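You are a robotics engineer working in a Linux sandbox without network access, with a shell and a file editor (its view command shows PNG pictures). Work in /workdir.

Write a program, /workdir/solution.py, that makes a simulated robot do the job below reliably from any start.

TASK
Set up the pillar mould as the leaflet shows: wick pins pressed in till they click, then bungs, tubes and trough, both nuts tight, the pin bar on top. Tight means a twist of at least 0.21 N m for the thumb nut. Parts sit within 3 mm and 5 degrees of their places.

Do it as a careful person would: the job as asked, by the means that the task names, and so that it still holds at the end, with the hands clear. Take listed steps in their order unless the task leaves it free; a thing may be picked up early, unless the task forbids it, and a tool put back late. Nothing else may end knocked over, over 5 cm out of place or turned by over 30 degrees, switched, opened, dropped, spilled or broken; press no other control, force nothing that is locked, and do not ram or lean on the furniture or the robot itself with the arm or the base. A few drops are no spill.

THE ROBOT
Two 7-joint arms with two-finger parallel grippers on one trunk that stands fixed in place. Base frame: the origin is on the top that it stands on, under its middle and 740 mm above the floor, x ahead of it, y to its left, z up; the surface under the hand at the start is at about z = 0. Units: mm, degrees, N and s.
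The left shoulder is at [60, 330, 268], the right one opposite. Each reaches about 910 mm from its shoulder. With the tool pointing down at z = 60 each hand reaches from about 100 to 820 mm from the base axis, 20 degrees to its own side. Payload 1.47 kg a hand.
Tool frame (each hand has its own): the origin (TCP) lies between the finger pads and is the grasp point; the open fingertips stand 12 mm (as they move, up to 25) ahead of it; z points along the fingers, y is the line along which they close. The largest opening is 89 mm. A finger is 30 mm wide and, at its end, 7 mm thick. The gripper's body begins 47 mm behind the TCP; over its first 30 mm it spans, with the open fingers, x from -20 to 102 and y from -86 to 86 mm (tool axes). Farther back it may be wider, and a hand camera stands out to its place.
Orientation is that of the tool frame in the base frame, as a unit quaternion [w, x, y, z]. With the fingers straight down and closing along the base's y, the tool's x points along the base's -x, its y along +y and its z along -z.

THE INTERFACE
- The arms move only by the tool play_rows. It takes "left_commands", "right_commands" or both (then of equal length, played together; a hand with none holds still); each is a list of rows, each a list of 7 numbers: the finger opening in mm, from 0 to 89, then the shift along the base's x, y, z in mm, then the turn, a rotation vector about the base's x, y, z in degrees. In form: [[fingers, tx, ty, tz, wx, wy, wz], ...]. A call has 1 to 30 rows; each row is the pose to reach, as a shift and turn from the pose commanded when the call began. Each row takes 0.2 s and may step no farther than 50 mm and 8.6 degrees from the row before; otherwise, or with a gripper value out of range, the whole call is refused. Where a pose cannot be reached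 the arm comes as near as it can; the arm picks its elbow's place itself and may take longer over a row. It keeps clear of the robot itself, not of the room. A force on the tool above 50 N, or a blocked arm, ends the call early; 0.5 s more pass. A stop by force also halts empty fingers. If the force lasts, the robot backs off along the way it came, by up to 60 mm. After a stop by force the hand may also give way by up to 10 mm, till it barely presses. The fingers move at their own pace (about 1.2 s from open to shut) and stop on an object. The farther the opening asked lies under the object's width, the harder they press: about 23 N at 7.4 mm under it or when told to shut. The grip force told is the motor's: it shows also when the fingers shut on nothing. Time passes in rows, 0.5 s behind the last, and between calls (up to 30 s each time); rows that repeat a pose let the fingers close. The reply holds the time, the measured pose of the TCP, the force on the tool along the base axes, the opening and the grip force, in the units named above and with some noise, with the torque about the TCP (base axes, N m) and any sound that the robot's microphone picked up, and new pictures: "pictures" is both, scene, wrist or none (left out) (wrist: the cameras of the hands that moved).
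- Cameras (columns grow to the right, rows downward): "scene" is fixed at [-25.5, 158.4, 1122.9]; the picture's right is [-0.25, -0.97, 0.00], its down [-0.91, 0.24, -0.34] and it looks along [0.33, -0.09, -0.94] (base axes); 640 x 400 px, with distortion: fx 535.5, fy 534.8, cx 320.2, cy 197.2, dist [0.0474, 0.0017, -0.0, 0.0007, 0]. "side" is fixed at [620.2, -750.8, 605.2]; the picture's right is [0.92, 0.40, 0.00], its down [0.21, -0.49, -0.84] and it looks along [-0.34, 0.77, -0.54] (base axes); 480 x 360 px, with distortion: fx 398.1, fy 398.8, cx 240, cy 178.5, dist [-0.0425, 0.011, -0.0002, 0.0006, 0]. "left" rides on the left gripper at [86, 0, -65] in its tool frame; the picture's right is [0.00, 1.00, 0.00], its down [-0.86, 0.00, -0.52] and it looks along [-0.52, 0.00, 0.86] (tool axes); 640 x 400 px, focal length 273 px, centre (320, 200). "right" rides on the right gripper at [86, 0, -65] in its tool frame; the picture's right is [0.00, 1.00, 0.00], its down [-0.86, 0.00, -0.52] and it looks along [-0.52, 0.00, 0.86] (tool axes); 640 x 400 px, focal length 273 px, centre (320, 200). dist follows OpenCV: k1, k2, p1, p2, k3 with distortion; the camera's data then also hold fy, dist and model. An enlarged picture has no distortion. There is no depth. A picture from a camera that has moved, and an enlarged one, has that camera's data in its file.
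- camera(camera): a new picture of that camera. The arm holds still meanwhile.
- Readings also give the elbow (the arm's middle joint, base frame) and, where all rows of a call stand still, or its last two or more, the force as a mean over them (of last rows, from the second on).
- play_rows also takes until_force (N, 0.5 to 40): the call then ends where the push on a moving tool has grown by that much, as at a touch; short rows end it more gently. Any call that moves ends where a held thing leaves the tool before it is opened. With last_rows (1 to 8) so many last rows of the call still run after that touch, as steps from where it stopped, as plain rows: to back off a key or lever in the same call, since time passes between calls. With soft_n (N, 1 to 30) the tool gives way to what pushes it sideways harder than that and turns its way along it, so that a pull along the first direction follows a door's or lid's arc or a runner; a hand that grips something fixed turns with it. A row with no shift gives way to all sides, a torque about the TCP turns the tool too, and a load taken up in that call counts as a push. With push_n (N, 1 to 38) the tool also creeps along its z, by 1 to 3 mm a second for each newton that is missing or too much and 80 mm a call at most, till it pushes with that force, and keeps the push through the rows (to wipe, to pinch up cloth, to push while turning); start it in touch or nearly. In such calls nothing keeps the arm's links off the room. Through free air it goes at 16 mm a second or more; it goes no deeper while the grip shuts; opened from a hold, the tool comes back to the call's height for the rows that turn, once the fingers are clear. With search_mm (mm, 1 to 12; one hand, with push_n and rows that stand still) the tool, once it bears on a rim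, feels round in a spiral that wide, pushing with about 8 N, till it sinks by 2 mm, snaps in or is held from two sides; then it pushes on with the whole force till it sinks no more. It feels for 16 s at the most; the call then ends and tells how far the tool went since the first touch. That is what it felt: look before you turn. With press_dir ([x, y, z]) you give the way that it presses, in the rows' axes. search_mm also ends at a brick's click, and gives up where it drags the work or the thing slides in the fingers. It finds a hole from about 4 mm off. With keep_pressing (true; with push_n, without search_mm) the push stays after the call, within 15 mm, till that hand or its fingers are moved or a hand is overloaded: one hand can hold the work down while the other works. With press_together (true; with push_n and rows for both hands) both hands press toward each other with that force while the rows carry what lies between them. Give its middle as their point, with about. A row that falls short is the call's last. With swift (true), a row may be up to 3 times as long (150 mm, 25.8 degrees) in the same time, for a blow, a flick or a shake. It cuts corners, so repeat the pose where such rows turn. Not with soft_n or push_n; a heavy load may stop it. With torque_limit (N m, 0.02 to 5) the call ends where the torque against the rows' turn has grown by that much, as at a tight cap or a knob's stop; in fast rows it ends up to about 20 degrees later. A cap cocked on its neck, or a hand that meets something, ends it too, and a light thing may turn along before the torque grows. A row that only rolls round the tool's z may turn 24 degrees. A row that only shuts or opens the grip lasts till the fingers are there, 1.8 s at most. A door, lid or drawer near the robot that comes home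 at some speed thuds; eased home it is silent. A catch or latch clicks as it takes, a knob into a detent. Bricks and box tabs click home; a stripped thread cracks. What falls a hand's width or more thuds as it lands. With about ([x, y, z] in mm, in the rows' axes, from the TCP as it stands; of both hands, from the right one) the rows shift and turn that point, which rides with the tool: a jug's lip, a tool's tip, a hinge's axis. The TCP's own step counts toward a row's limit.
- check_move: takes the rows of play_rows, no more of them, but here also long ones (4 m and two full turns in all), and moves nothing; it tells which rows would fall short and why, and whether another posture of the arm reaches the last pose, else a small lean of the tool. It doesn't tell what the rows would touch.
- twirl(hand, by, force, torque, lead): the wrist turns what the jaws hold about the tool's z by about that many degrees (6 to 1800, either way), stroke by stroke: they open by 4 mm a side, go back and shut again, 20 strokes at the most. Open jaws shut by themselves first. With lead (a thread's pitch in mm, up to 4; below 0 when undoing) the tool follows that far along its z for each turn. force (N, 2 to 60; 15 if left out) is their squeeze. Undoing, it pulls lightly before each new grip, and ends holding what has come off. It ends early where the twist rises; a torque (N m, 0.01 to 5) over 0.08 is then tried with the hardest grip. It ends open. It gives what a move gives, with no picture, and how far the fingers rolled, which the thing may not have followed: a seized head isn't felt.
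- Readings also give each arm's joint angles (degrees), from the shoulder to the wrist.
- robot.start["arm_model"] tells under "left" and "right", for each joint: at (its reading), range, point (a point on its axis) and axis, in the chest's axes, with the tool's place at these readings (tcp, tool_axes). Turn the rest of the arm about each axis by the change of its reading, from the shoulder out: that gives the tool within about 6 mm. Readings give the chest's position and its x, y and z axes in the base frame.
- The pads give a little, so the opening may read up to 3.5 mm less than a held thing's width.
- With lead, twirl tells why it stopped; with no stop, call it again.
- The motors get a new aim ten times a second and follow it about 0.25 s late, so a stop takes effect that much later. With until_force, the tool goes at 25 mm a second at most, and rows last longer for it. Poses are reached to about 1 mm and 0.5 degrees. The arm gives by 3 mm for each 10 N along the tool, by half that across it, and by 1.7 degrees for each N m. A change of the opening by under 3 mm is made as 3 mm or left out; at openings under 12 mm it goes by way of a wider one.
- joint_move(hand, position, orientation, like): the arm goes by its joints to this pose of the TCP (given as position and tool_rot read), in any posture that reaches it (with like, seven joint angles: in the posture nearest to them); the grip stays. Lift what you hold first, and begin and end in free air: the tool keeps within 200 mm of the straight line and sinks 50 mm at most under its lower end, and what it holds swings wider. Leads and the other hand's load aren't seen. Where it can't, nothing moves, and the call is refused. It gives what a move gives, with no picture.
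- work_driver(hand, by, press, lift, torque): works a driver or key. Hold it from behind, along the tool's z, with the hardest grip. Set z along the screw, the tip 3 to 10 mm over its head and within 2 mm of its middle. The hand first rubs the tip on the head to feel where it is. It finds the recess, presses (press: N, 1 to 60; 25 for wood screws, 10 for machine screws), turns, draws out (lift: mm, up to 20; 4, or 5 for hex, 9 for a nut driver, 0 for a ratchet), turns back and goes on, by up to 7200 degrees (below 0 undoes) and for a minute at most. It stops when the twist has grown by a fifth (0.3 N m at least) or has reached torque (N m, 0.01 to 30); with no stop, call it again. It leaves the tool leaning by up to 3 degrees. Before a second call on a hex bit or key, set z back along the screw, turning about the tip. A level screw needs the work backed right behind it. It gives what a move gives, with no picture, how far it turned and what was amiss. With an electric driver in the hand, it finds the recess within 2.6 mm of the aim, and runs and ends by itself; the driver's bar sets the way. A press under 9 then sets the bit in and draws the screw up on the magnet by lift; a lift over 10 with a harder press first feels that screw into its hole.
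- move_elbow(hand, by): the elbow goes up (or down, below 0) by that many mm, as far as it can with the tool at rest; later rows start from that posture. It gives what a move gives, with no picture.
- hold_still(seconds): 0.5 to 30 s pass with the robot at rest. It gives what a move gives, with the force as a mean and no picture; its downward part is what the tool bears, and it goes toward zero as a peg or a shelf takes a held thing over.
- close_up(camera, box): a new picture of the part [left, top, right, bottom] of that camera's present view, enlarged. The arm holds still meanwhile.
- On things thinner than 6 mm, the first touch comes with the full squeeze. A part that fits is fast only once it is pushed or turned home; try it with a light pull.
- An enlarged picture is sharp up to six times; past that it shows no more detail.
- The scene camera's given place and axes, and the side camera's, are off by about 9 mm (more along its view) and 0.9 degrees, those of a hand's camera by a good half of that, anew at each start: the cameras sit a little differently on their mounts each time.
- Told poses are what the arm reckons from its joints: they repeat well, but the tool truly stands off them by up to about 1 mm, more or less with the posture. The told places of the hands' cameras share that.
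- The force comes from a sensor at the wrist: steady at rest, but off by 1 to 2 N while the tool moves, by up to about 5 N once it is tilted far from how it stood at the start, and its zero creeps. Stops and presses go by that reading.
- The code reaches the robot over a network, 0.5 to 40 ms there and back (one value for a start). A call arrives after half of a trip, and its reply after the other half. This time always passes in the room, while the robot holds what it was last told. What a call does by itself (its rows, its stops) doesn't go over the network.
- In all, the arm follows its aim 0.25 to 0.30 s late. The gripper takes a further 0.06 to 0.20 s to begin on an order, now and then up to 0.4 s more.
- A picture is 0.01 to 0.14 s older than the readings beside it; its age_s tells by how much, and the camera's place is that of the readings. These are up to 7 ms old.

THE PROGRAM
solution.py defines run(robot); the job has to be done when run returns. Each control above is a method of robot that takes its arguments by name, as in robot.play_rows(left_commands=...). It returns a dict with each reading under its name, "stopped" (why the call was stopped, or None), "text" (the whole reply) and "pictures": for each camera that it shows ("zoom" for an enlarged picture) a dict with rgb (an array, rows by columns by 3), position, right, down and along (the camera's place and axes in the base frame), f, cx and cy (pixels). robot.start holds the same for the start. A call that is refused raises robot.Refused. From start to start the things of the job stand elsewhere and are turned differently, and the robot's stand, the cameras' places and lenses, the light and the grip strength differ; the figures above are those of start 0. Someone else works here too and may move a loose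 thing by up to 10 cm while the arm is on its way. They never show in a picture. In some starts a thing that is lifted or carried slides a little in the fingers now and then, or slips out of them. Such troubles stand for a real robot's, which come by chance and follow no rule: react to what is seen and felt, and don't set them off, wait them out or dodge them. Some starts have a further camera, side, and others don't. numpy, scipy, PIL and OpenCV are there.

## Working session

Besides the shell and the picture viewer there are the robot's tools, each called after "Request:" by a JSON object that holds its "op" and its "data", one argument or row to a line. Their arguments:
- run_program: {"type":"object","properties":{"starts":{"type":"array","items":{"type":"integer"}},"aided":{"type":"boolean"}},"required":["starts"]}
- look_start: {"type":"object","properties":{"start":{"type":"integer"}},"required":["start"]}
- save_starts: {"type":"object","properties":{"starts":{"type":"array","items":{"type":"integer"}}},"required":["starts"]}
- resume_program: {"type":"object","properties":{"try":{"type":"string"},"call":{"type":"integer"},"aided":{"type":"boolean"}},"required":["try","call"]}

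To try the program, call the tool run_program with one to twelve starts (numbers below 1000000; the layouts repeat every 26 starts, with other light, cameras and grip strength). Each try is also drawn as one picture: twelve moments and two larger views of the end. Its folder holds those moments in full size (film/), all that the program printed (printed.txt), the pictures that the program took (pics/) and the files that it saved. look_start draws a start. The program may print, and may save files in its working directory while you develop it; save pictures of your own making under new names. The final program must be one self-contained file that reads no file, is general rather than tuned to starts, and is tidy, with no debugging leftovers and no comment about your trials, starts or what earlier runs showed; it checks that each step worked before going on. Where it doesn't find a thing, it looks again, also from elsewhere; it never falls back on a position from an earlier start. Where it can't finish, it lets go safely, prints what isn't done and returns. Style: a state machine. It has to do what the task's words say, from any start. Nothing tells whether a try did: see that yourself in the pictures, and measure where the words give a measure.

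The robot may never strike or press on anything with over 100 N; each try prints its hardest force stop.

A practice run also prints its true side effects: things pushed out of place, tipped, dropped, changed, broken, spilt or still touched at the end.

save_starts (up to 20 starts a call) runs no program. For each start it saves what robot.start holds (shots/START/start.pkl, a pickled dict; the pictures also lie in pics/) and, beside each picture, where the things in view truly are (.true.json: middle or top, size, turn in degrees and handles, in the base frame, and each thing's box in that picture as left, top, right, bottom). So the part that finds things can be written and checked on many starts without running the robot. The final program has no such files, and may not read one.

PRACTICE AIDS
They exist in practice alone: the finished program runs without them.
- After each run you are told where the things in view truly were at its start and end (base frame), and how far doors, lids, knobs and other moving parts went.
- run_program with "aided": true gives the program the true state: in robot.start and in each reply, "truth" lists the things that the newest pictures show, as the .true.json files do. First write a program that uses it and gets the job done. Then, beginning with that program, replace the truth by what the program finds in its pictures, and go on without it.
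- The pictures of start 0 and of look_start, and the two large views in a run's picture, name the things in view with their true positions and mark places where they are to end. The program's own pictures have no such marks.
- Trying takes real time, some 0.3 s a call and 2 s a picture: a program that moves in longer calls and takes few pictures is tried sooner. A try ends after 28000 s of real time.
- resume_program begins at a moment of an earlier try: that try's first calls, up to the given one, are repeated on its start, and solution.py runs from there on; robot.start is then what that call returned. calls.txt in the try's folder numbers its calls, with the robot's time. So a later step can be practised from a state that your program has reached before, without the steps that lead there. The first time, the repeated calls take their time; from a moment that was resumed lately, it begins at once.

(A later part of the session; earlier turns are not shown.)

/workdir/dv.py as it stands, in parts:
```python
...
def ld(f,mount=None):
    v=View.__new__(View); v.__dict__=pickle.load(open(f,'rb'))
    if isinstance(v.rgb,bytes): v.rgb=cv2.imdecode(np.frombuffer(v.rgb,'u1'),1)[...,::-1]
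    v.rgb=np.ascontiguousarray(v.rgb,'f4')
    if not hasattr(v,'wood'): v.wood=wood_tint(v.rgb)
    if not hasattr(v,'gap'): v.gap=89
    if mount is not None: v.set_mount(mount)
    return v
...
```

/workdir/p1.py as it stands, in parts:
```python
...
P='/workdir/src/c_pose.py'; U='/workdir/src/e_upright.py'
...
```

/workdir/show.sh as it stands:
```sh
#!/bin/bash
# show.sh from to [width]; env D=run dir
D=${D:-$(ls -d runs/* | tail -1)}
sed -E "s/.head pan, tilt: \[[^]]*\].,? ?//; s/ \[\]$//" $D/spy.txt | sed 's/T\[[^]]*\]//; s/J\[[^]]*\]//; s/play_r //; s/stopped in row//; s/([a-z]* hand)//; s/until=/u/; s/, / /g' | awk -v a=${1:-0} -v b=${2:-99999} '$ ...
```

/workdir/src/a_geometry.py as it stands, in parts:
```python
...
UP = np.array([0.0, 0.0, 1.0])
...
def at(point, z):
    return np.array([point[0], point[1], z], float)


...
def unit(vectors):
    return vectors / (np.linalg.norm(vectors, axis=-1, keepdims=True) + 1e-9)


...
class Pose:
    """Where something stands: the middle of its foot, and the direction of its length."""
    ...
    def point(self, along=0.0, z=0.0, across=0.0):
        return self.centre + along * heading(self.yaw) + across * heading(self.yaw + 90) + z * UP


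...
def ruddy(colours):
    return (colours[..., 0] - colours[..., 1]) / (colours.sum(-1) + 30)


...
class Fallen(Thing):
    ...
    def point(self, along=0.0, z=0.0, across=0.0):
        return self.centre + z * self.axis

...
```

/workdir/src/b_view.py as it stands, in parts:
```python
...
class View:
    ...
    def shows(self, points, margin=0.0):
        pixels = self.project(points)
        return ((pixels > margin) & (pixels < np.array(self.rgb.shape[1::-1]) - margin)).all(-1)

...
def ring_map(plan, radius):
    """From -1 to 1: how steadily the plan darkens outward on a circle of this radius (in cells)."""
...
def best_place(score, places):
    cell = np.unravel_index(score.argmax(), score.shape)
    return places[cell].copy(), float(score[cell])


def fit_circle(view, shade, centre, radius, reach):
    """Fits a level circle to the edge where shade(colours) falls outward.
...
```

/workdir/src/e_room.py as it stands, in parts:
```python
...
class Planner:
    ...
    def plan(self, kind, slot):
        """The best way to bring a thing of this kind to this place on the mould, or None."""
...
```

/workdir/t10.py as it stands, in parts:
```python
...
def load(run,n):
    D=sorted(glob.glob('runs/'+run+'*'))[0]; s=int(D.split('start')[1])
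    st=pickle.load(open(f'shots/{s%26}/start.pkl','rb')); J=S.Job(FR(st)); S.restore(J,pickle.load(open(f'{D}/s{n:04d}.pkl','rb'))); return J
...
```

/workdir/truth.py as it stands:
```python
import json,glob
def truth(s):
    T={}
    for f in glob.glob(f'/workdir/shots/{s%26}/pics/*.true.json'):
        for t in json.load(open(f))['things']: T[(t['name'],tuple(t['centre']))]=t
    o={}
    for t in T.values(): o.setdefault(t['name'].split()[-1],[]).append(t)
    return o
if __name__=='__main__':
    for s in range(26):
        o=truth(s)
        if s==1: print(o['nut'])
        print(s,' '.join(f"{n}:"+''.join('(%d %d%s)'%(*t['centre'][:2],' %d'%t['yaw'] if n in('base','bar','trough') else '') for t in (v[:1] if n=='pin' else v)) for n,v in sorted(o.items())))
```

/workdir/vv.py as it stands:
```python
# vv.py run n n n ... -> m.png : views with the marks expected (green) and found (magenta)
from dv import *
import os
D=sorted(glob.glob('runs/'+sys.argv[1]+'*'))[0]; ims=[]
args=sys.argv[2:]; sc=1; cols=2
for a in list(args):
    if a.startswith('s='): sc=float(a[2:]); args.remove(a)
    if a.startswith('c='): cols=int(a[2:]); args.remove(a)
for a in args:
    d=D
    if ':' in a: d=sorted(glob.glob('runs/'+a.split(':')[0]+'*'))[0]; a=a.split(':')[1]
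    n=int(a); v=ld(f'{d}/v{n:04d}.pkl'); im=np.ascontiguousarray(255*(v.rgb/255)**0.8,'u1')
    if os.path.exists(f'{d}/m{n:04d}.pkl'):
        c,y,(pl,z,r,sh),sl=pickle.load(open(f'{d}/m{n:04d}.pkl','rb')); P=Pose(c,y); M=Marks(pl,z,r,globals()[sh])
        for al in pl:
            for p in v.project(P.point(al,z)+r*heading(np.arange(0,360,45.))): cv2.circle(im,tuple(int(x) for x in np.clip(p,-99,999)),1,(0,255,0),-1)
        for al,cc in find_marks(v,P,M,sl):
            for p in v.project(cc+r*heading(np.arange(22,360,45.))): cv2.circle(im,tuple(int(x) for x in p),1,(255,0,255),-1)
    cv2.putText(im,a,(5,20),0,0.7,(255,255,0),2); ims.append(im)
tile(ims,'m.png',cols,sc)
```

```bash
cd /workdir && cat src/b_view.py; cat dv.py snap.py
```

```text
# ---------------------------------------------------------------- pictures

class View:
    """A hand camera's picture, placed in the base frame by way of the camera's mount."""

    def __init__(self, picture, tcp, gap, mount):
        self.rgb, self.gap = picture["rgb"].astype(np.float32), gap
        self.f, self.centre = picture["f"], np.array([picture["cx"], picture["cy"]])
        told = np.array([picture["right"], picture["down"], picture["along"]]).T @ CAMERA_AXES
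        self.tool, self.tcp = Rotation.from_matrix(told).as_matrix(), np.array(tcp, float)
        self.wood = wood_tint(self.rgb)
        self.set_mount(mount)

    def set_mount(self, mount):
        self.place = self.tcp + self.tool @ (CAMERA_AT + mount[:3])
        self.axes = turn(mount[3:]) @ CAMERA_AXES @ self.tool.T

    def project(self, points):
        seen = (np.asarray(points, float) - self.place) @ self.axes.T
        return self.centre + self.f * seen[..., :2] / np.maximum(seen[..., 2:], 1e-3)

    def shows(self, points, margin=0.0):
        pixels = self.project(points)
        return ((pixels > margin) & (pixels < np.array(self.rgb.shape[1::-1]) - margin)).all(-1)

    def behind_fingers(self, points):
        """Whether the hand's own fingers hide these points."""
        eye = (self.place - self.tcp) @ self.tool
        sight = (points - self.place) @ self.tool
        hidden = np.zeros(sight.shape[:-1], bool)
        for face in (-16.0, 0.0, 16.0):
            share = (face - eye[0]) / np.minimum(sight[..., 0], -1e-6)
            side = np.abs(eye[1] + share * sight[..., 1]) - self.gap / 2
            back = finger_reach(self.gap) + 2 - eye[2] - share * sight[..., 2]
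            hidden |= (share < 1) & (back > 0) & (side > -2) & (side < 10 + 0.6 * back)
        return hidden

    def grain(self, point):
        """The size of a pixel at this point."""
        return float((point - self.place) @ self.axes[2] / self.f)

    def at_height(self, point, z):
        """Where the line of sight to this point passes the height z."""
        return self.place + (point - self.place) * (z - self.place[2]) / (point[2] - self.place[2])

    def sample(self, points, layer=None):
        pixels = (self.project(points) - 0.5).astype(np.float32)
        return cv2.remap(self.rgb if layer is None else layer, pixels[..., 0], pixels[..., 1], cv2.INTER_LINEAR, borderMode=cv2.BORDER_REPLICATE)

    def plan(self, centre, half, step, yaw=0.0):
        """The picture laid flat on the level square round centre: its colours and their places."""
        along, across = (np.arange(-h, h + step / 2, step) for h in np.broadcast_to(half, 2))
        places = centre + along[:, None, None] * heading(yaw) + across[None, :, None] * heading(yaw + 90)
        return self.sample(places), places


def ring_map(plan, radius):
    """From -1 to 1: how steadily the plan darkens outward on a circle of this radius (in cells)."""
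    smooth = cv2.GaussianBlur(plan, (0, 0), 0.8)
    down, right = cv2.Sobel(smooth, cv2.CV_32F, 0, 1), cv2.Sobel(smooth, cv2.CV_32F, 1, 0)
    size = np.hypot(down, right)
    size += np.percentile(size, 80) + 1e-6
    rows, columns = np.mgrid[-int(radius + 3):int(radius + 4), -int(radius + 3):int(radius + 4)]
    rows, columns = rows - rows.mean(), columns - columns.mean()
    distance = np.hypot(rows, columns) + 1e-9
    weight = np.exp(-0.5 * ((distance - radius) / 0.8) ** 2)
    weight /= weight.sum() * distance
    return -(cv2.filter2D(down / size, -1, weight * rows) + cv2.filter2D(right / size, -1, weight * columns))


def best_place(score, places):
    cell = np.unravel_index(score.argmax(), score.shape)
    return places[cell].copy(), float(score[cell])


def fit_circle(view, shade, centre, radius, reach):
    """Fits a level circle to the edge where shade(colours) falls outward.

    Gives its centre, its radius and the share of its rim that was found.
    """
    centre, spokes = np.array(centre, float), heading(np.arange(0, 360, 4.0))
    pixel = max(view.grain(centre), 0.1)
    slope, index = np.c_[spokes[:, :2], np.ones(len(spokes))], np.arange(len(spokes))
    for width in (max(reach, 2.5 * pixel), max(reach / 2, 2.5 * pixel), 2.5 * pixel):
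        steps = np.arange(-width - 2 * pixel, width + 2 * pixel, pixel / 2)
        profile = shade(view.sample(centre + spokes[:, None] * (radius + steps)[None, :, None]))
        fall = cv2.GaussianBlur(-np.gradient(profile, axis=1), (9, 1), 1.5)
        peak = fall[:, 3:-3].argmax(1) + 3
        before, top, after = (fall[index, peak + k] for k in (-1, 0, 1))
        edge = steps[peak] + np.clip((before - after) / np.minimum(2 * (before - 2 * top + after), -1e-9), -1, 1) * pixel / 2
        weight = np.ones(len(edge))
        for _ in range(10):
            change = np.linalg.lstsq(slope * weight[:, None], edge * weight, rcond=None)[0]
            miss = edge - slope @ change
            weight = (1 + (miss / max(0.3 * pixel, np.median(np.abs(miss)))) ** 2) ** -0.75
        centre[:2] += change[:2]
        radius += change[2]
    return centre, radius, float(np.mean((np.abs(miss) < max(0.8 * pixel, 0.02 * radius, 0.25)) & (top > 0)))


def find_marks(view, pose, marks, slack):
    """The marks that this picture shows within slack of their places, as pairs of place and centre."""
    step = marks.radius / 10
    shown = [along for along in marks.places
             if view.shows(pose.point(along, marks.z), 20) and not view.behind_fingers(pose.point(along, marks.z))]
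    maps = []
    for along in shown:
        colours, places = view.plan(pose.point(along, marks.z), slack + 1.5 * marks.radius, step)
        inside = np.linalg.norm(places - pose.point(along, marks.z), axis=-1) < slack
        maps.append((ring_map(marks.shade(colours), 10) * inside, places))
    if not maps:
        return []
    play = 2 * int(2.5 / step) + 1
    together = sum(maximum_filter(score, play) for score, _ in maps)
    near = maximum_filter(together >= together.max() - 1e-6, play)
    found = []
    for along, (score, places) in zip(shown, maps):
        centre, strength = best_place(score * near, places)
        if strength > 0.33 and view.shows(centre, 5 + marks.radius / view.grain(centre)):
            centre, radius, share = fit_circle(view, marks.shade, centre, marks.radius, 0.15 * marks.radius)
            if share > 0.55 and abs(radius - marks.radius) < 0.4 + 0.08 * marks.radius:
                found.append((along, centre))
    return found


def measure(view, pose, marks, slack):
    """The pose that the marks in this picture give, or None where it shows none."""
    poses = []
    for found in filter(None, (find_marks(view, pose, replace(marks, z=marks.z + rise), slack) for rise in marks.rises)):
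        alongs, centres = (np.array(part) for part in zip(*found))
        yaw = pose.yaw
        if np.ptp(alongs) >= 80:
            yaw += wrap(bearing((alongs - alongs.mean()) @ centres) - yaw)
        poses.append(Pose(at(np.median(centres - alongs[:, None] * heading(yaw), axis=0), pose.centre[2]), yaw))
    return min(poses, key=lambda seen: apart(seen.centre, pose.centre), default=None)


def adjust(sightings, base, mount):
    """The camera's mount and the base's pose that fit the pixels of the sockets best, and the misfit."""
    def misses(x):
        pose, out = Pose(at(x[6:8], 0), x[8]), []
        for view, pixels in sightings:
            view.set_mount(x[:6])
            for along, pixel in pixels:
                point = pose.point(along, BASE.marks.z)
                out.append((view.project(point) - pixel) * view.grain(point))
        return np.r_[np.ravel(out), x[:3] / 100, x[3:6] / 5]

    fit = least_squares(misses, np.r_[mount, base.centre[:2], base.yaw], loss="soft_l1", f_scale=0.3)
    return fit.x[:6], Pose(at(fit.x[6:8], 0), fit.x[8]), float(np.percentile(np.abs(misses(fit.x)[:-6]), 80))


import pickle,glob,sys,time
for f in sorted(glob.glob('/workdir/src/[a-z]_*.py')): exec(compile(open(f).read(),f,'exec'))
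from truth import truth
np.set_printoptions(precision=2,suppress=True,linewidth=170)
def ld(f,mount=None):
    v=View.__new__(View); v.__dict__=pickle.load(open(f,'rb'))
    if isinstance(v.rgb,bytes): v.rgb=cv2.imdecode(np.frombuffer(v.rgb,'u1'),1)[...,::-1]
    v.rgb=np.ascontiguousarray(v.rgb,'f4')
    if not hasattr(v,'wood'): v.wood=wood_tint(v.rgb)
    if not hasattr(v,'gap'): v.gap=89
    if mount is not None: v.set_mount(mount)
    return v
def tile(ims,out,cols,scale=1):
    h=max(i.shape[0] for i in ims); w=max(i.shape[1] for i in ims); rows=(len(ims)+cols-1)//cols
    M=np.zeros((rows*h,cols*w,3),'u1')
    for k,i in enumerate(ims):
        if i.ndim==2: i=np.dstack([i]*3)
        M[k//cols*h:k//cols*h+i.shape[0],k%cols*w:k%cols*w+i.shape[1]]=np.clip(i,0,255)
    cv2.imwrite(out,cv2.resize(M[...,::-1],None,fx=scale,fy=scale,interpolation=cv2.INTER_AREA if scale<1 else cv2.INTER_CUBIC))
from dv import *
class FR:
    def __init__(s,st): s.start=st
def job_at(run,n):
    D=glob.glob('runs/'+run+'*')[0]; s=int(D.split('start')[-1])
    f=[f for f in sorted(glob.glob(D+'/s0*.pkl')+glob.glob(D+'/s1*.pkl')) if int(f[-8:-4])<=n][-1]; d=pickle.load(open(f,'rb'))
    job=Job(FR(pickle.load(open(f'shots/{s%26}/start.pkl','rb')))); K={k.name:k for k in (BASE,BLOCK,LEAFLET)+ORDER}; R=job.room
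    T=lambda t: None if t is None else Fallen(t[0],t[1],K[t[2]],*t[3:]) if len(t)>3 and t[3] is not None else Thing(t[0],t[1],K.get(t[2],LEAFLET))
    R.base,R.block,R.leaflet,R.edge=T(d['base']),T(d['block']),T(d['leaflet']),d['edge']; R.loose=[T(t) for t in d['loose']]; R.fitted={(K[k],s) for k,s in d['fitted']}
    return job,R,job.planner
```

```bash
cd /workdir && cat > t60.py <<'EOF'
from dv import *
import os,re as _re
for D in sorted(glob.glob('runs/058_start1*')):
    for f in sorted(glob.glob(D+'/m0*.pkl'))[:400]:
        c,y,(pl,z,r,sh),sl=pickle.load(open(f,'rb'))
        if r!=17 or int(f[-8:-4])>720: continue
        v=ld(f.replace('/m0','/v0')); P=Pose(at(c,0),y); out=''
        for al in pl:
            p=P.point(al,16)
            if not v.shows(p,20): continue
            out+=' |%d'%al
            for zz in (16,27):
                step=1.7; cc=P.point(al,zz)
                colours,places=v.plan(cc,8+25,step); inside=np.linalg.norm(places-cc,axis=-1)<9
                ce,st=best_place(ring_map(ruddy(colours),10)*inside,places)
                ce,ra,share=fit_circle(v,ruddy,ce,17,2.55)
                way=unit(at(cc-v.place,0)); d=ce-cc
                out+=' (%.1f %.1f r%.1f s%.1f)'%(d@way,d@np.cross(UP,way),ra,share)
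        if len(pl)>1 or c[2]==0 or len(sys.argv)>1: print(D[-3:],f[-8:-4],out[:230])
EOF
timeout 250 python3 t60.py | head -60; timeout 100 python3 t60.py x | grep -E "^(138|141|131)" | head -30 | cut -c1-100
```

```text
131 0367  |0 (-0.2 0.3 r16.7 s0.5) (-7.1 0.1 r16.1 s0.5) |50 (0.0 0.3 r16.9 s0.7) (-4.9 0.3 r16.3 s0.7) |100 (0.4 0.2 r17.0 s0.9) (-2.7 0.2 r16.3 s0.9)
131 0395  |-50 (-0.5 0.1 r17.1 s0.5) (-7.2 0.0 r16.5 s0.5) |0 (-0.5 -0.2 r16.7 s0.7) (-5.2 -0.1 r16.2 s0.7) |50 (0.0 0.3 r17.0 s0.9) (-3.2 0.3 r16.3 s0.8)
131 0421  |-50 (-1.8 1.7 r15.2 s0.4) (-5.5 0.1 r16.2 s0.7) |0 (-0.1 -0.1 r17.0 s0.9) (-3.2 -0.1 r16.3 s0.9)
131 0477  |-100 (-1.3 1.4 r15.3 s0.4) (-4.9 0.1 r16.2 s0.7) |-50 (0.1 0.0 r17.0 s0.8) (-3.1 0.0 r16.4 s0.8)
131 0532  |-100 (0.2 0.4 r17.1 s0.9) (-3.0 0.4 r16.5 s0.9)
134 0522  |0 (-1.2 -0.2 r17.2 s0.6) (-7.7 -0.2 r16.6 s0.5) |50 (-1.5 -0.6 r16.9 s0.7) (-6.2 -0.5 r16.3 s0.7) |100 (-1.2 -0.3 r17.0 s0.9) (-4.2 -0.3 r16.4 s0.9)
134 0548  |-50 (-0.6 0.2 r17.0 s0.5) (-7.2 0.2 r16.4 s0.6) |0 (-0.2 0.8 r17.0 s0.6) (-4.9 0.7 r16.4 s0.6) |50 (-0.1 0.3 r17.0 s0.9) (-3.2 0.3 r16.4 s0.9)
134 0574  |-100 (3.0 -0.7 r16.1 s0.4) (-2.4 -2.3 r16.9 s0.3) |-50 (0.1 -0.4 r17.1 s0.7) (-4.7 -0.3 r16.4 s0.7) |0 (0.4 0.4 r17.1 s0.9) (-2.7 0.4 r16.4 s0.9)
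134 0631  |-100 (2.0 -1.7 r17.1 s0.5) (-2.8 -1.6 r16.4 s0.5) |-50 (-0.1 -0.1 r17.0 s0.9) (-3.2 -0.1 r16.4 s0.9)
137 0383  |0 (-0.8 0.2 r17.1 s0.7) (-7.3 0.2 r16.5 s0.7) |50 (-0.5 -0.5 r17.0 s0.7) (-5.3 -0.5 r16.4 s0.7) |100 (-0.3 0.4 r16.9 s0.8) (-3.5 0.4 r16.3 s0.8)
137 0409  |-50 (-0.5 -0.3 r17.2 s0.7) (-7.1 -0.2 r16.5 s0.7) |0 (-0.8 0.4 r16.9 s0.8) (-5.6 0.4 r16.3 s0.8) |50 (-0.1 -0.5 r17.0 s0.9) (-3.3 -0.4 r16.3 s0.8)
137 0435  |-100 (-0.2 0.5 r17.0 s0.6) (-6.8 0.5 r16.4 s0.6) |-50 (0.2 0.1 r17.0 s0.7) (-4.7 0.1 r16.3 s0.7) |0 (-0.1 0.7 r16.9 s0.8) (-3.3 0.7 r16.3 s0.8)
137 0461  |-100 (-0.5 0.5 r17.0 s0.7) (-5.2 0.5 r16.3 s0.7) |-50 (0.0 0.1 r17.0 s0.8) (-3.1 0.1 r16.3 s0.8)
137 0514  |-100 (-0.2 0.5 r17.1 s0.9) (-3.4 0.5 r16.5 s0.9)
138 0511  |0 (1.0 -0.9 r15.4 s0.2) (-4.9 -2.2 r16.1 s0.4) |50 (-1.2 -0.7 r17.0 s0.7) (-6.1 -0.7 r16.4 s0.7) |100 (-0.9 -0.6 r17.0 s0.8) (-4.1 -0.6 r16.4 s0.8)
138 0537  |-50 (3.0 -1.6 r15.6 s0.4) (-3.7 -1.5 r15.1 s0.3) |0 (2.5 -2.8 r16.8 s0.5) (-2.5 -2.7 r16.2 s0.5) |50 (0.4 -0.2 r17.0 s0.8) (-2.8 -0.2 r16.3 s0.8)
138 0563  |-100 (-1.0 -0.0 r16.6 s0.5) (-7.5 -0.1 r16.2 s0.5) |-50 (2.8 -2.1 r16.7 s0.4) (-0.9 -2.5 r16.5 s0.5) |0 (3.1 -1.9 r18.2 s0.7) (-0.2 -1.8 r17.5 s0.7)
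138 0591  |-100 (0.0 1.9 r16.8 s0.6) (-4.9 1.8 r16.2 s0.6) |-50 (4.2 0.3 r18.2 s0.6) (0.8 0.2 r17.5 s0.6)
138 0634  |-100 (1.9 0.7 r16.7 s0.6) (-2.8 0.7 r16.4 s0.7) |-50 (2.7 1.3 r17.0 s0.8) (-0.6 1.3 r16.4 s0.8)
138 0700  |-100 (4.4 0.9 r17.1 s0.9) (1.0 0.8 r16.5 s0.9)
141 0557  |0 (4.2 0.8 r17.6 s0.6) (-2.7 0.7 r16.9 s0.5) |50 (-0.1 -1.2 r17.1 s0.8) (-5.1 -1.1 r16.5 s0.8) |100 (0.6 -0.4 r17.1 s0.8) (-2.8 -0.4 r16.4 s0.8)
141 0608  |-50 (-0.1 -0.6 r17.1 s0.7) (-6.8 -0.6 r16.5 s0.7) |0 (2.3 1.9 r17.7 s0.6) (-2.7 1.8 r17.1 s0.6) |50 (-0.5 -0.1 r17.1 s0.8) (-3.9 -0.1 r16.5 s0.9)
141 0634  |-100 (-0.9 -1.3 r17.3 s0.7) (-7.5 -1.3 r16.6 s0.7) |-50 (-1.1 -1.2 r17.0 s0.8) (-6.0 -1.2 r16.4 s0.8) |0 (-0.3 0.6 r17.7 s0.6) (-3.6 0.6 r17.0 s0.6)
141 0660  |-100 (-0.3 -1.0 r17.0 s0.7) (-5.2 -1.0 r16.4 s0.7) |-50 (-0.1 -0.7 r17.1 s0.8) (-3.5 -0.7 r16.5 s0.8)
146 0475  |50 (-0.4 -0.2 r17.0 s1.0) (-1.9 -0.2 r16.4 s1.0) |100 (-0.6 0.2 r17.2 s0.9) (-3.5 0.2 r16.6 s0.9)
146 0503  |0 (-0.3 0.1 r17.0 s1.0) (-1.8 0.1 r16.3 s1.0) |50 (-0.2 -0.1 r17.2 s0.9) (-3.1 -0.1 r16.6 s0.9)
146 0534  |-100 (6.0 -1.5 r16.5 s0.3) (-0.9 -1.6 r16.2 s0.3) |-50 (-0.4 0.2 r17.1 s0.7) (-5.5 0.2 r16.4 s0.7) |0 (0.3 0.4 r17.1 s0.8) (-3.0 0.4 r16.4 s0.8)
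146 0561  |-100 (5.5 -2.5 r17.1 s0.5) (0.4 -2.5 r16.5 s0.5) |-50 (-0.1 -0.3 r17.1 s0.8) (-3.5 -0.3 r16.4 s0.8)
146 0618  |-100 (3.6 3.1 r18.0 s0.8) (0.5 3.0 r17.4 s0.8)
149 0388  |0 (-1.9 2.1 r15.0 s0.3) (-7.7 -0.6 r16.8 s0.6) |50 (-0.6 0.0 r17.1 s0.8) (-5.8 0.0 r16.4 s0.8) |100 (-1.1 0.2 r17.0 s0.8) (-4.6 0.2 r16.4 s0.8)
149 0416  |-50 (-0.1 0.7 r15.4 s0.4) (-5.9 -0.8 r16.5 s0.5) |0 (1.1 -1.0 r17.1 s0.8) (-4.1 -0.9 r16.5 s0.8) |50 (1.6 -0.2 r17.1 s0.7) (-2.0 -0.2 r16.4 s0.7)
149 0442  |-100 (-2.5 1.3 r15.7 s0.4) (-8.2 0.2 r16.5 s0.5) |-50 (-1.0 0.0 r17.1 s0.8) (-6.2 0.0 r16.4 s0.8) |0 (-1.1 -0.4 r17.1 s0.7) (-4.6 -0.4 r16.4 s0.7)
149 0498  |-100 (0.1 0.1 r17.0 s0.7) (-5.2 0.1 r16.4 s0.7) |-50 (0.2 0.0 r17.0 s0.7) (-3.3 0.0 r16.4 s0.7)
149 0554  |-100 (-0.1 -0.0 r17.2 s0.8) (-3.7 -0.0 r16.5 s0.8)
151 0439  |0 (-1.5 -0.2 r16.5 s0.5) (-8.1 -0.3 r16.0 s0.5) |50 (-1.1 -0.6 r17.0 s0.7) (-6.1 -0.6 r16.3 s0.7) |100 (-0.5 -0.1 r17.0 s0.8) (-3.8 -0.1 r16.4 s0.8)
151 0465  |-50 (0.9 -0.7 r17.0 s0.6) (-5.6 -1.0 r16.7 s0.6) |0 (0.7 -0.3 r17.0 s0.7) (-4.3 -0.3 r16.3 s0.7) |50 (0.4 -0.2 r17.1 s0.8) (-2.8 -0.2 r16.4 s0.8)
151 0493  |-100 (-0.6 0.6 r16.1 s0.4) (-7.5 0.7 r15.4 s0.4) |-50 (0.4 -0.0 r16.9 s0.7) (-4.6 -0.0 r16.2 s0.7) |0 (0.2 0.4 r17.0 s0.9) (-3.1 0.4 r16.4 s0.9)
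151 0519  |-100 (0.0 -0.0 r16.9 s0.7) (-5.0 -0.0 r16.3 s0.7) |-50 (0.4 -0.0 r17.0 s0.8) (-2.9 -0.0 r16.4 s0.8)
151 0545  |-100 (0.4 0.1 r17.1 s0.9) (-2.8 0.1 r16.5 s0.9)
153 0447  |0 (-0.5 0.1 r16.7 s0.5) (-6.9 -0.0 r16.3 s0.6) |50 (-0.4 -0.1 r17.1 s0.7) (-5.2 -0.1 r16.5 s0.7) |100 (-0.4 0.3 r17.0 s0.8) (-3.5 0.3 r16.4 s0.8)
153 0595  |-50 (-0.5 0.3 r16.6 s0.5) (-6.6 -0.3 r16.6 s0.6) |0 (0.7 -0.2 r17.2 s0.6) (-4.1 -0.3 r16.6 s0.6) |50 (0.4 0.2 r17.1 s0.9) (-2.6 0.2 r16.5 s0.9)
153 0645  |-100 (-0.2 -0.4 r17.6 s0.6) (-6.8 -0.5 r17.0 s0.6) |-50 (-0.6 0.0 r17.1 s0.7) (-5.4 0.0 r16.5 s0.7) |0 (0.1 0.3 r17.1 s0.9) (-3.0 0.2 r16.4 s0.9)
155 0492  |0 (-1.9 0.8 r16.1 s0.6) (-8.1 0.3 r16.2 s0.5) |50 (-0.7 -0.5 r17.0 s0.7) (-5.8 -0.5 r16.4 s0.7) |100 (2.5 -0.0 r17.6 s0.6) (-1.1 -0.0 r17.0 s0.7)
155 0518  |-50 (-1.1 0.2 r17.1 s0.5) (-7.9 0.2 r16.4 s0.5) |0 (-1.3 0.3 r17.1 s0.7) (-6.3 0.2 r16.5 s0.7) |50 (-1.0 -0.5 r17.0 s0.8) (-4.4 -0.5 r16.4 s0.8)
155 0544  |-100 (0.0 0.3 r17.2 s0.6) (-7.1 0.4 r16.3 s0.5) |-50 (0.2 0.1 r17.1 s0.7) (-4.9 0.1 r16.5 s0.7) |0 (-0.1 0.3 r17.1 s0.8) (-3.5 0.3 r16.5 s0.8)
155 0599  |-100 (0.2 0.1 r17.1 s0.7) (-4.9 0.1 r16.4 s0.7) |-50 (0.5 -0.2 r17.1 s0.7) (-3.0 -0.1 r16.5 s0.7)
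155 0651  |-100 (0.2 -0.2 r17.1 s0.9) (-3.2 -0.2 r16.5 s0.9)
131 0239  |0 (-0.6 0.1 r17.1 s0.8) (-4.5 0.1 r16.3 s0.8)
131 0265  |0 (-0.4 0.0 r17.1 s0.8) (-4.3 0.0 r16.3 s0.8)
131 0293  |0 (-0.5 0.2 r17.2 s0.8) (-4.5 0.2 r16.4 s0.9)
131 0319  |0 (0.1 -0.6 r17.2 s0.8) (-4.0 -0.5 r16.4 s0.8)
131 0345  |0 (-0.6 -0.2 r17.2 s0.8) (-4.7 -0.2 r16.4 s0.8)
131 0367  |0 (-0.2 0.3 r16.7 s0.5) (-7.1 0.1 r16.1 s0.5) |50 (0.0 0.3 r16.9 s0.7) (-4.9 0.3 r16.3 s0
131 0395  |-50 (-0.5 0.1 r17.1 s0.5) (-7.2 0.0 r16.5 s0.5) |0 (-0.5 -0.2 r16.7 s0.7) (-5.2 -0.1 r16.
131 0421  |-50 (-1.8 1.7 r15.2 s0.4) (-5.5 0.1 r16.2 s0.7) |0 (-0.1 -0.1 r17.0 s0.9) (-3.2 -0.1 r16.
131 0477  |-100 (-1.3 1.4 r15.3 s0.4) (-4.9 0.1 r16.2 s0.7) |-50 (0.1 0.0 r17.0 s0.8) (-3.1 0.0 r16.
131 0532  |-100 (0.2 0.4 r17.1 s0.9) (-3.0 0.4 r16.5 s0.9)
138 0232  |0 (-0.4 -0.0 r17.1 s0.8) (-4.4 -0.0 r16.3 s0.8)
138 0260  |0 (6.2 2.0 r18.4 s0.5) (2.0 1.9 r17.5 s0.5)
138 0340  |0 (6.9 0.8 r18.3 s0.5) (2.9 0.8 r17.6 s0.4)
138 0387  |0 (-0.7 0.1 r17.2 s0.8) (-4.6 0.1 r16.4 s0.8)
138 0452  |0 (-0.5 -0.1 r17.2 s0.8) (-4.4 -0.1 r16.4 s0.8)
138 0511  |0 (1.0 -0.9 r15.4 s0.2) (-4.9 -2.2 r16.1 s0.4) |50 (-1.2 -0.7 r17.0 s0.7) (-6.1 -0.7 r16.
138 0537  |-50 (3.0 -1.6 r15.6 s0.4) (-3.7 -1.5 r15.1 s0.3) |0 (2.5 -2.8 r16.8 s0.5) (-2.5 -2.7 r16.
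138 0563  |-100 (-1.0 -0.0 r16.6 s0.5) (-7.5 -0.1 r16.2 s0.5) |-50 (2.8 -2.1 r16.7 s0.4) (-0.9 -2.5 
138 0591  |-100 (0.0 1.9 r16.8 s0.6) (-4.9 1.8 r16.2 s0.6) |-50 (4.2 0.3 r18.2 s0.6) (0.8 0.2 r17.5 
138 0634  |-100 (1.9 0.7 r16.7 s0.6) (-2.8 0.7 r16.4 s0.7) |-50 (2.7 1.3 r17.0 s0.8) (-0.6 1.3 r16.4
138 0700  |-100 (4.4 0.9 r17.1 s0.9) (1.0 0.8 r16.5 s0.9)
141 0284  |0 (-0.2 -0.3 r17.1 s0.8) (-3.9 -0.3 r16.3 s0.8)
141 0310  |0 (-0.5 0.0 r17.2 s0.8) (-4.1 0.0 r16.4 s0.8)
141 0336  |0 (3.8 -3.2 r18.4 s0.7) (-0.0 -3.1 r17.5 s0.7)
141 0477  |0 (-0.1 -0.5 r17.2 s0.8) (-3.7 -0.5 r16.4 s0.8)
141 0535  |0 (-0.6 -0.1 r17.2 s0.8) (-4.3 -0.1 r16.4 s0.8)
141 0557  |0 (4.2 0.8 r17.6 s0.6) (-2.7 0.7 r16.9 s0.5) |50 (-0.1 -1.2 r17.1 s0.8) (-5.1 -1.1 r16.5 
141 0608  |-50 (-0.1 -0.6 r17.1 s0.7) (-6.8 -0.6 r16.5 s0.7) |0 (2.3 1.9 r17.7 s0.6) (-2.7 1.8 r17.1
141 0634  |-100 (-0.9 -1.3 r17.3 s0.7) (-7.5 -1.3 r16.6 s0.7) |-50 (-1.1 -1.2 r17.0 s0.8) (-6.0 -1.2
141 0660  |-100 (-0.3 -1.0 r17.0 s0.7) (-5.2 -1.0 r16.4 s0.7) |-50 (-0.1 -0.7 r17.1 s0.8) (-3.5 -0.7
```

```bash
cd /workdir && D=runs/058_start145 ./show.sh 62 160 170 | grep -v hold_s | head -120
```

```text
63 r t83.3 [339.1 -171.6 284.7] F[-0.1 0.3 -0.5]  g88.8 
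   # marks 53 r5.3 -100:-2.8,-5.0 -50:-2.5,-4.2 0:-2.2,-3.3 50:-1.9,-2.5 100:-1.7,-1.7
   # marks 55 r5.3 -100:-2.4,3.1 -50:-2.2,4.5 0:-2.0,5.8 50:-1.8,7.1 100:-1.7,8.4
   # marks 57 r5.3 -100:-4.6,-4.5 -50:-4.4,-3.7 0:-4.1,-2.8 50:-3.9,-2.0 100:-3.6,-1.1
   # marks 59 r5.3 -100:4.9,-5.3 -50:5.2,-4.0 0:5.4,-2.6 50:5.7,-1.2
   # marks 62 r5.3 -100:1.5,-8.0 -50:1.7,-6.2 0:1.9,-4.5
   # marks 53 r5.3 -100:0.0,0.1 -50:0.0,-0.0 0:0.0,-0.0 50:0.1,-0.0 100:0.1,0.0
   # marks 55 r5.3 -100:-0.0,0.0 -50:-0.0,0.0 0:-0.0,0.1 50:-0.1,0.0
   # marks 57 r5.3 -100:0.0,-0.1 -50:-0.0,-0.0 0:0.0,-0.0 50:0.0,0.0 100:0.0,0.1
   # marks 59 r5.3 -100:0.0,-0.2 -50:0.0,-0.1 0:0.0,-0.1 50:0.0,-0.2
   # marks 62 r5.3 -100:-0.0,0.2 -50:-0.0,0.2 0:0.0,0.2
   # mount [ 2.9 -1.1  5.7 -0.  -0.1  0.7] (339.9 -121.5 0 89.9) 524.0
   # search leaflet 6 (526.4 -174.0 0 90.0)
   # search trough 6 (222.0 -142.0 0 90.0)
   # search bar 6 (414.0 -148.0 0 90.0)
   # search block 6 (129.0 104.0 0 102.5)
   # search tube 6 (442.5 -557.5 0 0.0) (366.0 -415.0 0 0.0) (199.5 -371.5 0 0.0) (283.5 -379.0 0 0.0) (477.0 -220.0 0 0.0)
   # search bung 6 (236.0 358.0 0 0.0) (455.0 286.0 0 0.0) (467.0 164.5 0 0.0) (452.0 77.5 0 0.0) (269.0 175.0 0 0.0)
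   # search nut 6 (302.5 -502.5 0 0.0) (442.0 -409.5 0 0.0) (671.5 445.5 0 0.0) (221.5 -270.0 0 0.0) (242.5 -60.0 0 0.0) (241.0 -151.5 0 0.0) (241.0 -199.5 0 0.0)
   # > survey -> choose
   # PLAN pin -100.0 right (146.3 25.9 6 102.5) lean 0.0 yaw 252 240 room 14.0 spot None real 192 Plan end 0 low None
   # > choose -> approach
64 joint_ r t104.7 [154.4 54.5 284.6] F[0.1 0.2 -0.2]  g88.8 
66 r t107.3 [145.4 26.2 285.8] F[0.1 0.3 -0.3]  g88.8 
67 r t109.3 [146.4 26.3 285.5] F[-0.1 0.3 -0.2]  g24.0 
   # search block 68 (130.0 105.0 0 102.5)
   # > approach -> grasp
70 r u4.0 t114.7 [146.4 26.1 179.2] F[-0.1 0.3 -0.4]  g24.0 
   # marks 71 r2.7 -80:1.2,0.7 -40:1.1,1.1
72 r u4.0 t115.5 [148.5 27.2 179.4] F[0.0 0.2 -0.1]  g24.0 
73 r u3 t120.9 [148.3 26.9 107.7] F[0.0 0.5 -0.2]  g24.0 
74 r t122.5 [148.3 26.9 107.7] F[0.0 0.7 -0.1]  g4.1 
   # > grasp -> lift
75 r t124.7 [148.0 26.3 179.5] F[-0.1 0.4 -0.2]  g4.1 
76 r t125.8 [148.1 26.5 284.5] F[0.4 0.3 -0.2]  g4.1 
   # hold [ -0.3   0.  101.7] 209.91
   # > lift -> carry
77 r t127.4 [154.6 55.2 284.6] F[0.1 0.5 -0.2]  g4.1 
78 joint_ r t130.0 [339.5 -221.0 285.4] F[-0.1 0.4 0.0]  g4.1 
80 r u4.0 t135.4 [340.1 -220.7 190.0] F[-0.1 0.4 -0.2]  g4.1 
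   # marks 81 r5.3 -100:-0.4,0.1 -50:-0.4,0.1
   # > carry -> insert
82 r t136.2 [339.2 -220.8 189.8] F[0.0 0.4 -0.1]  g4.1 
83 r u4.0 t139.7 [339.3 -220.3 133.8] F[0.3 0.8 0.3]  g3.6  [' 13 : TOUCH']
84 r t140.4 [339.3 -220.6 148.4] F[-0.1 0.4 -0.2]  g4.3 
85 r u4.0 t141.6 [335.6 -221.2 149.5] F[1.5 0.1 0.9]  g4.1  [' 3 : TOUCH']
86 r u3 t142.7 [335.5 -220.8 148.3] F[1.4 -0.4 -1.7]  g4.1  [' 3 : TOUCH']
87 r t144.2 [319.1 -221.4 164.8] F[-0.1 0.3 -0.3]  g4.1 
   # NOTE out 136.3
88 r t145.0 [340.0 -222.6 165.4] F[-0.1 0.5 -0.4]  g4.1 
89 r u4.0 t145.8 [340.1 -221.3 164.4] F[0.0 0.4 0.0]  g4.1 
90 r u3 t148.2 [340.4 -220.3 150.6] F[-0.1 0.4 0.4]  g4.1  [' 9 : TOUCH']
91 r push_=7 press=[0 0 -1] t149.6 [341.0 -221.1 150.8] F[-1.2 0.0 7.7]  g3.6 
92 r push_=12 press=[0 0 -1] t150.9 [340.8 -220.8 150.8] F[-1.3 -0.3 12.7]  g3.6 
93 r push_=15 press=[0 0 -1] t152.3 [340.9 -221.4 150.4] F[-1.2 -0.3 14.1]  g3.6 
94 r push_=16 press=[0 0 -1] t153.7 [342.0 -217.0 148.4] F[-0.7 -0.4 14.2]  g3.6 
95 r push_=16 press=[0 0 -1] t155.1 [337.6 -226.3 147.1] F[-1.4 -0.9 15.6]  g3.6 
96 r push_=18 press=[0 0 -1] t156.4 [335.5 -229.5 145.7] F[-1.8 -1.2 16.3]  g3.6 
97 r push_=18 press=[0 0 -1] t157.8 [344.8 -211.9 143.8] F[-0.3 0.4 15.3]  g3.6 
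98 r push_=20 press=[0 0 -1] t159.2 [347.6 -207.8 141.5] F[-0.5 0.3 19.2]  g3.6 
99 r push_=20 press=[0 0 -1] t160.5 [340.4 -222.8 141.1] F[-1.6 -0.6 21.0]  g3.6 
100 r push_=20 press=[0 0 -1] t161.9 [332.2 -234.4 139.9] F[-1.9 -2.7 19.2]  g3.6 
101 r push_=22 press=[0 0 -1] t163.3 [336.3 -218.4 139.6] F[-2.0 -1.8 21.8]  g3.6 
102 r push_=22 press=[0 0 -1] t164.7 [344.1 -223.2 139.3] F[-1.0 -0.7 20.2]  g3.6 
   # > insert -> let_go
103 r t166.4 [343.9 -223.3 139.2] F[0.0 0.4 -0.3]  g24.0 
104 r t167.6 [339.5 -224.4 178.7] F[0.0 0.6 -0.2]  g24.0 
105 r t168.8 [339.1 -224.6 284.5] F[0.0 0.5 -0.2]  g24.0 
   # > let_go -> choose
   # PLAN pin -100.0 right (147.5 26.8 6 102.5) lean 0.0 yaw 252 240 room 14.0 spot None real 319 Plan end 0 low None
   # > choose -> reseat
106 r t169.6 [339.4 -221.3 285.6] F[0.1 0.5 -0.2]  g24.0 
107 r t170.9 [339.4 -221.3 285.6] F[0.1 0.5 -0.3]  g34.1 
108 r u4.0 t175.5 [339.5 -221.3 185.0] F[0.1 0.3 0.0]  g34.1 
109 r u3 t180.9 [339.5 -221.9 114.7] F[0.0 0.6 0.0]  g34.1 
110 r t182.5 [339.5 -221.9 114.7] F[0.0 0.5 -0.1]  g0.0 
111 r t183.8 [339.5 -221.9 114.6] F[0.0 0.8 -0.2]  g24.0 
   # NOTE reseat -100.0 hunt
   # > reseat -> hunt
112 r t185.9 [338.9 -222.4 284.6] F[-0.2 0.5 -0.9]  g24.0 
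113 joint_ r t188.6 [396.2 -315.7 285.2] F[-0.1 0.6 -0.1]  g24.0 
115 r t191.2 [396.0 -315.6 285.1] F[-0.1 0.7 -0.2]  g70.1 
117 joint_ r t193.2 [441.9 -181.1 284.6] F[-0.1 0.4 -0.2]  g70.1 
120 joint_ r t196.3 [317.3 -114.0 284.9] F[0.5 0.4 -0.2]  g70.1 
   #  locate pin [116 119 122] 200,-200,16/89 199,-94,14/92 202,-173,18/86
123 joint_ r t215.9 [463.4 -309.9 284.7] F[-0.3 0.5 -0.3]  g70.1 
126 joint_ r t219.3 [604.3 -301.6 284.9] F[-0.3 0.0 0.0]  g70.1 
129 joint_ r t224.7 [431.1 -171.6 285.2] F[0.0 0.7 0.0]  g70.1 
   #  locate pin [125 128 131] 528,-296,31/89 528,-235,31/90 528,-77,24/73
132 joint_ r t242.3 [408.0 -164.2 284.8] F[-0.1 0.7 -0.2]  g70.1 
135 joint_ r t245.8 [534.8 -102.0 284.7] F[0.0 0.7 -0.6]  g70.1 
138 joint_ r t251.1 [324.4 -50.1 285.1] F[0.1 0.5 -0.3]  g70.1 
   #  locate pin [134 137 140] 530,-74,25/74 533,-57,30/72
141 joint_ r t270.8 [344.8 -101.7 285.0] F[-0.1 0.6 -0.4]  g70.1 
144 joint_ r t273.9 [305.7 34.8 284.9] F[0.1 0.2 -0.5]  g70.1 
147 joint_ r t277.0 [165.0 19.1 285.4] F[0.3 0.6 -0.2]  g70.1 
   #  locate pin [143 146 149] 200,-200,14/89 201,-84,14/90 294,-7,11/91
150 joint_ r t295.9 [339.5 -108.1 285.2] F[0.3 0.5 -0.1]  g70.1 
153 joint_ r t299.2 [401.0 19.6 284.6] F[0.4 0.6 -0.4]  g70.1 
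156 joint_ r t303.3 [195.2 41.0 284.8] F[0.2 0.5 -0.1]  g70.1 
   # NOTE locate pin [152 155 158] 201,-86,14/90
159 joint_ r t317.9 [312.6 -214.2 284.8] F[0.4 0.7 -0.2]  g70.1 
```

```bash
cd /workdir && ls runs/058_start145/v00[6-9]*.pkl runs/058_start145/v01[0-5]*.pkl | xargs -n1 basename | tr '\n' ' '
```

```text
v0062.pkl v0068.pkl v0071.pkl v0081.pkl v0116.pkl v0119.pkl v0122.pkl v0125.pkl v0128.pkl v0131.pkl v0134.pkl v0137.pkl v0140.pkl v0143.pkl v0146.pkl v0149.pkl v0152.pkl v0155.pkl v0158.pkl 
```

```bash
cd /workdir && python3 vv.py 058_start145 71 81 116 119 122 152 c=2 s=1; sed -n '/^82 /,/^91 /p' runs/058_start145/spy.txt | cut -c1-200
```

```text
82 play_r r t136.2 [339.2, -220.8, 189.8] F[0.0, 0.4, -0.1] T[-0.07, 0.0, 0.0] g4.1 J[21, -32, 0, 153, 0, 59, -39]
83 play_r r until=4.0 t139.7 [339.3, -220.3, 133.8] F[0.3, 0.8, 0.3] T[-0.06, -0.03, 0.0] g3.6 J[21, -26, 0, 159, 0, 47, -39] ['stopped in row 13 (right hand): TOUCH']
84 play_r r t140.4 [339.3, -220.6, 148.4] F[-0.1, 0.4, -0.2] T[-0.06, -0.01, -0.01] g4.3 J[21, -28, 0, 157, 0, 51, -39]
85 play_r r until=4.0 t141.6 [335.6, -221.2, 149.5] F[1.5, 0.1, 0.9] T[-0.19, -0.23, -0.01] g4.1 J[21, -29, 1, 158, 0, 51, -38] ['stopped in row 3 (right hand): TOUCH']
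86 play_r r until=3 t142.7 [335.5, -220.8, 148.3] F[1.4, -0.4, -1.7] T[-0.18, -0.23, -0.01] g4.1 J[21, -29, 1, 158, 0, 50, -38] ['stopped in row 3 (right hand): TOUCH']
87 play_r r t144.2 [319.1, -221.4, 164.8] F[-0.1, 0.3, -0.3] T[-0.05, -0.02, 0.0] g4.1 J[22, -34, 1, 159, 1, 56, -38]
   # NOTE out 136.3
88 play_r r t145.0 [340.0, -222.6, 165.4] F[-0.1, 0.5, -0.4] T[-0.08, -0.02, 0.0] g4.1 J[21, -30, 0, 155, 0, 54, -39]
89 play_r r until=4.0 t145.8 [340.1, -221.3, 164.4] F[0.0, 0.4, 0.0] T[-0.05, 0.0, 0.0] g4.1 J[21, -29, 0, 155, 0, 55, -38]
90 play_r r until=3 t148.2 [340.4, -220.3, 150.6] F[-0.1, 0.4, 0.4] T[-0.1, 0.03, 0.0] g4.1 J[21, -27, 0, 156, 0, 52, -38] ['stopped in row 9 (right hand): TOUCH']
91 play_r r push_=7 press=[0, 0, -1] t149.6 [341.0, -221.1, 150.8] F[-1.2, 0.0, 7.7] T[-0.15, 0.14, 0.0] g3.6 J[21, -28, 0, 157, 0, 51, -39]
```

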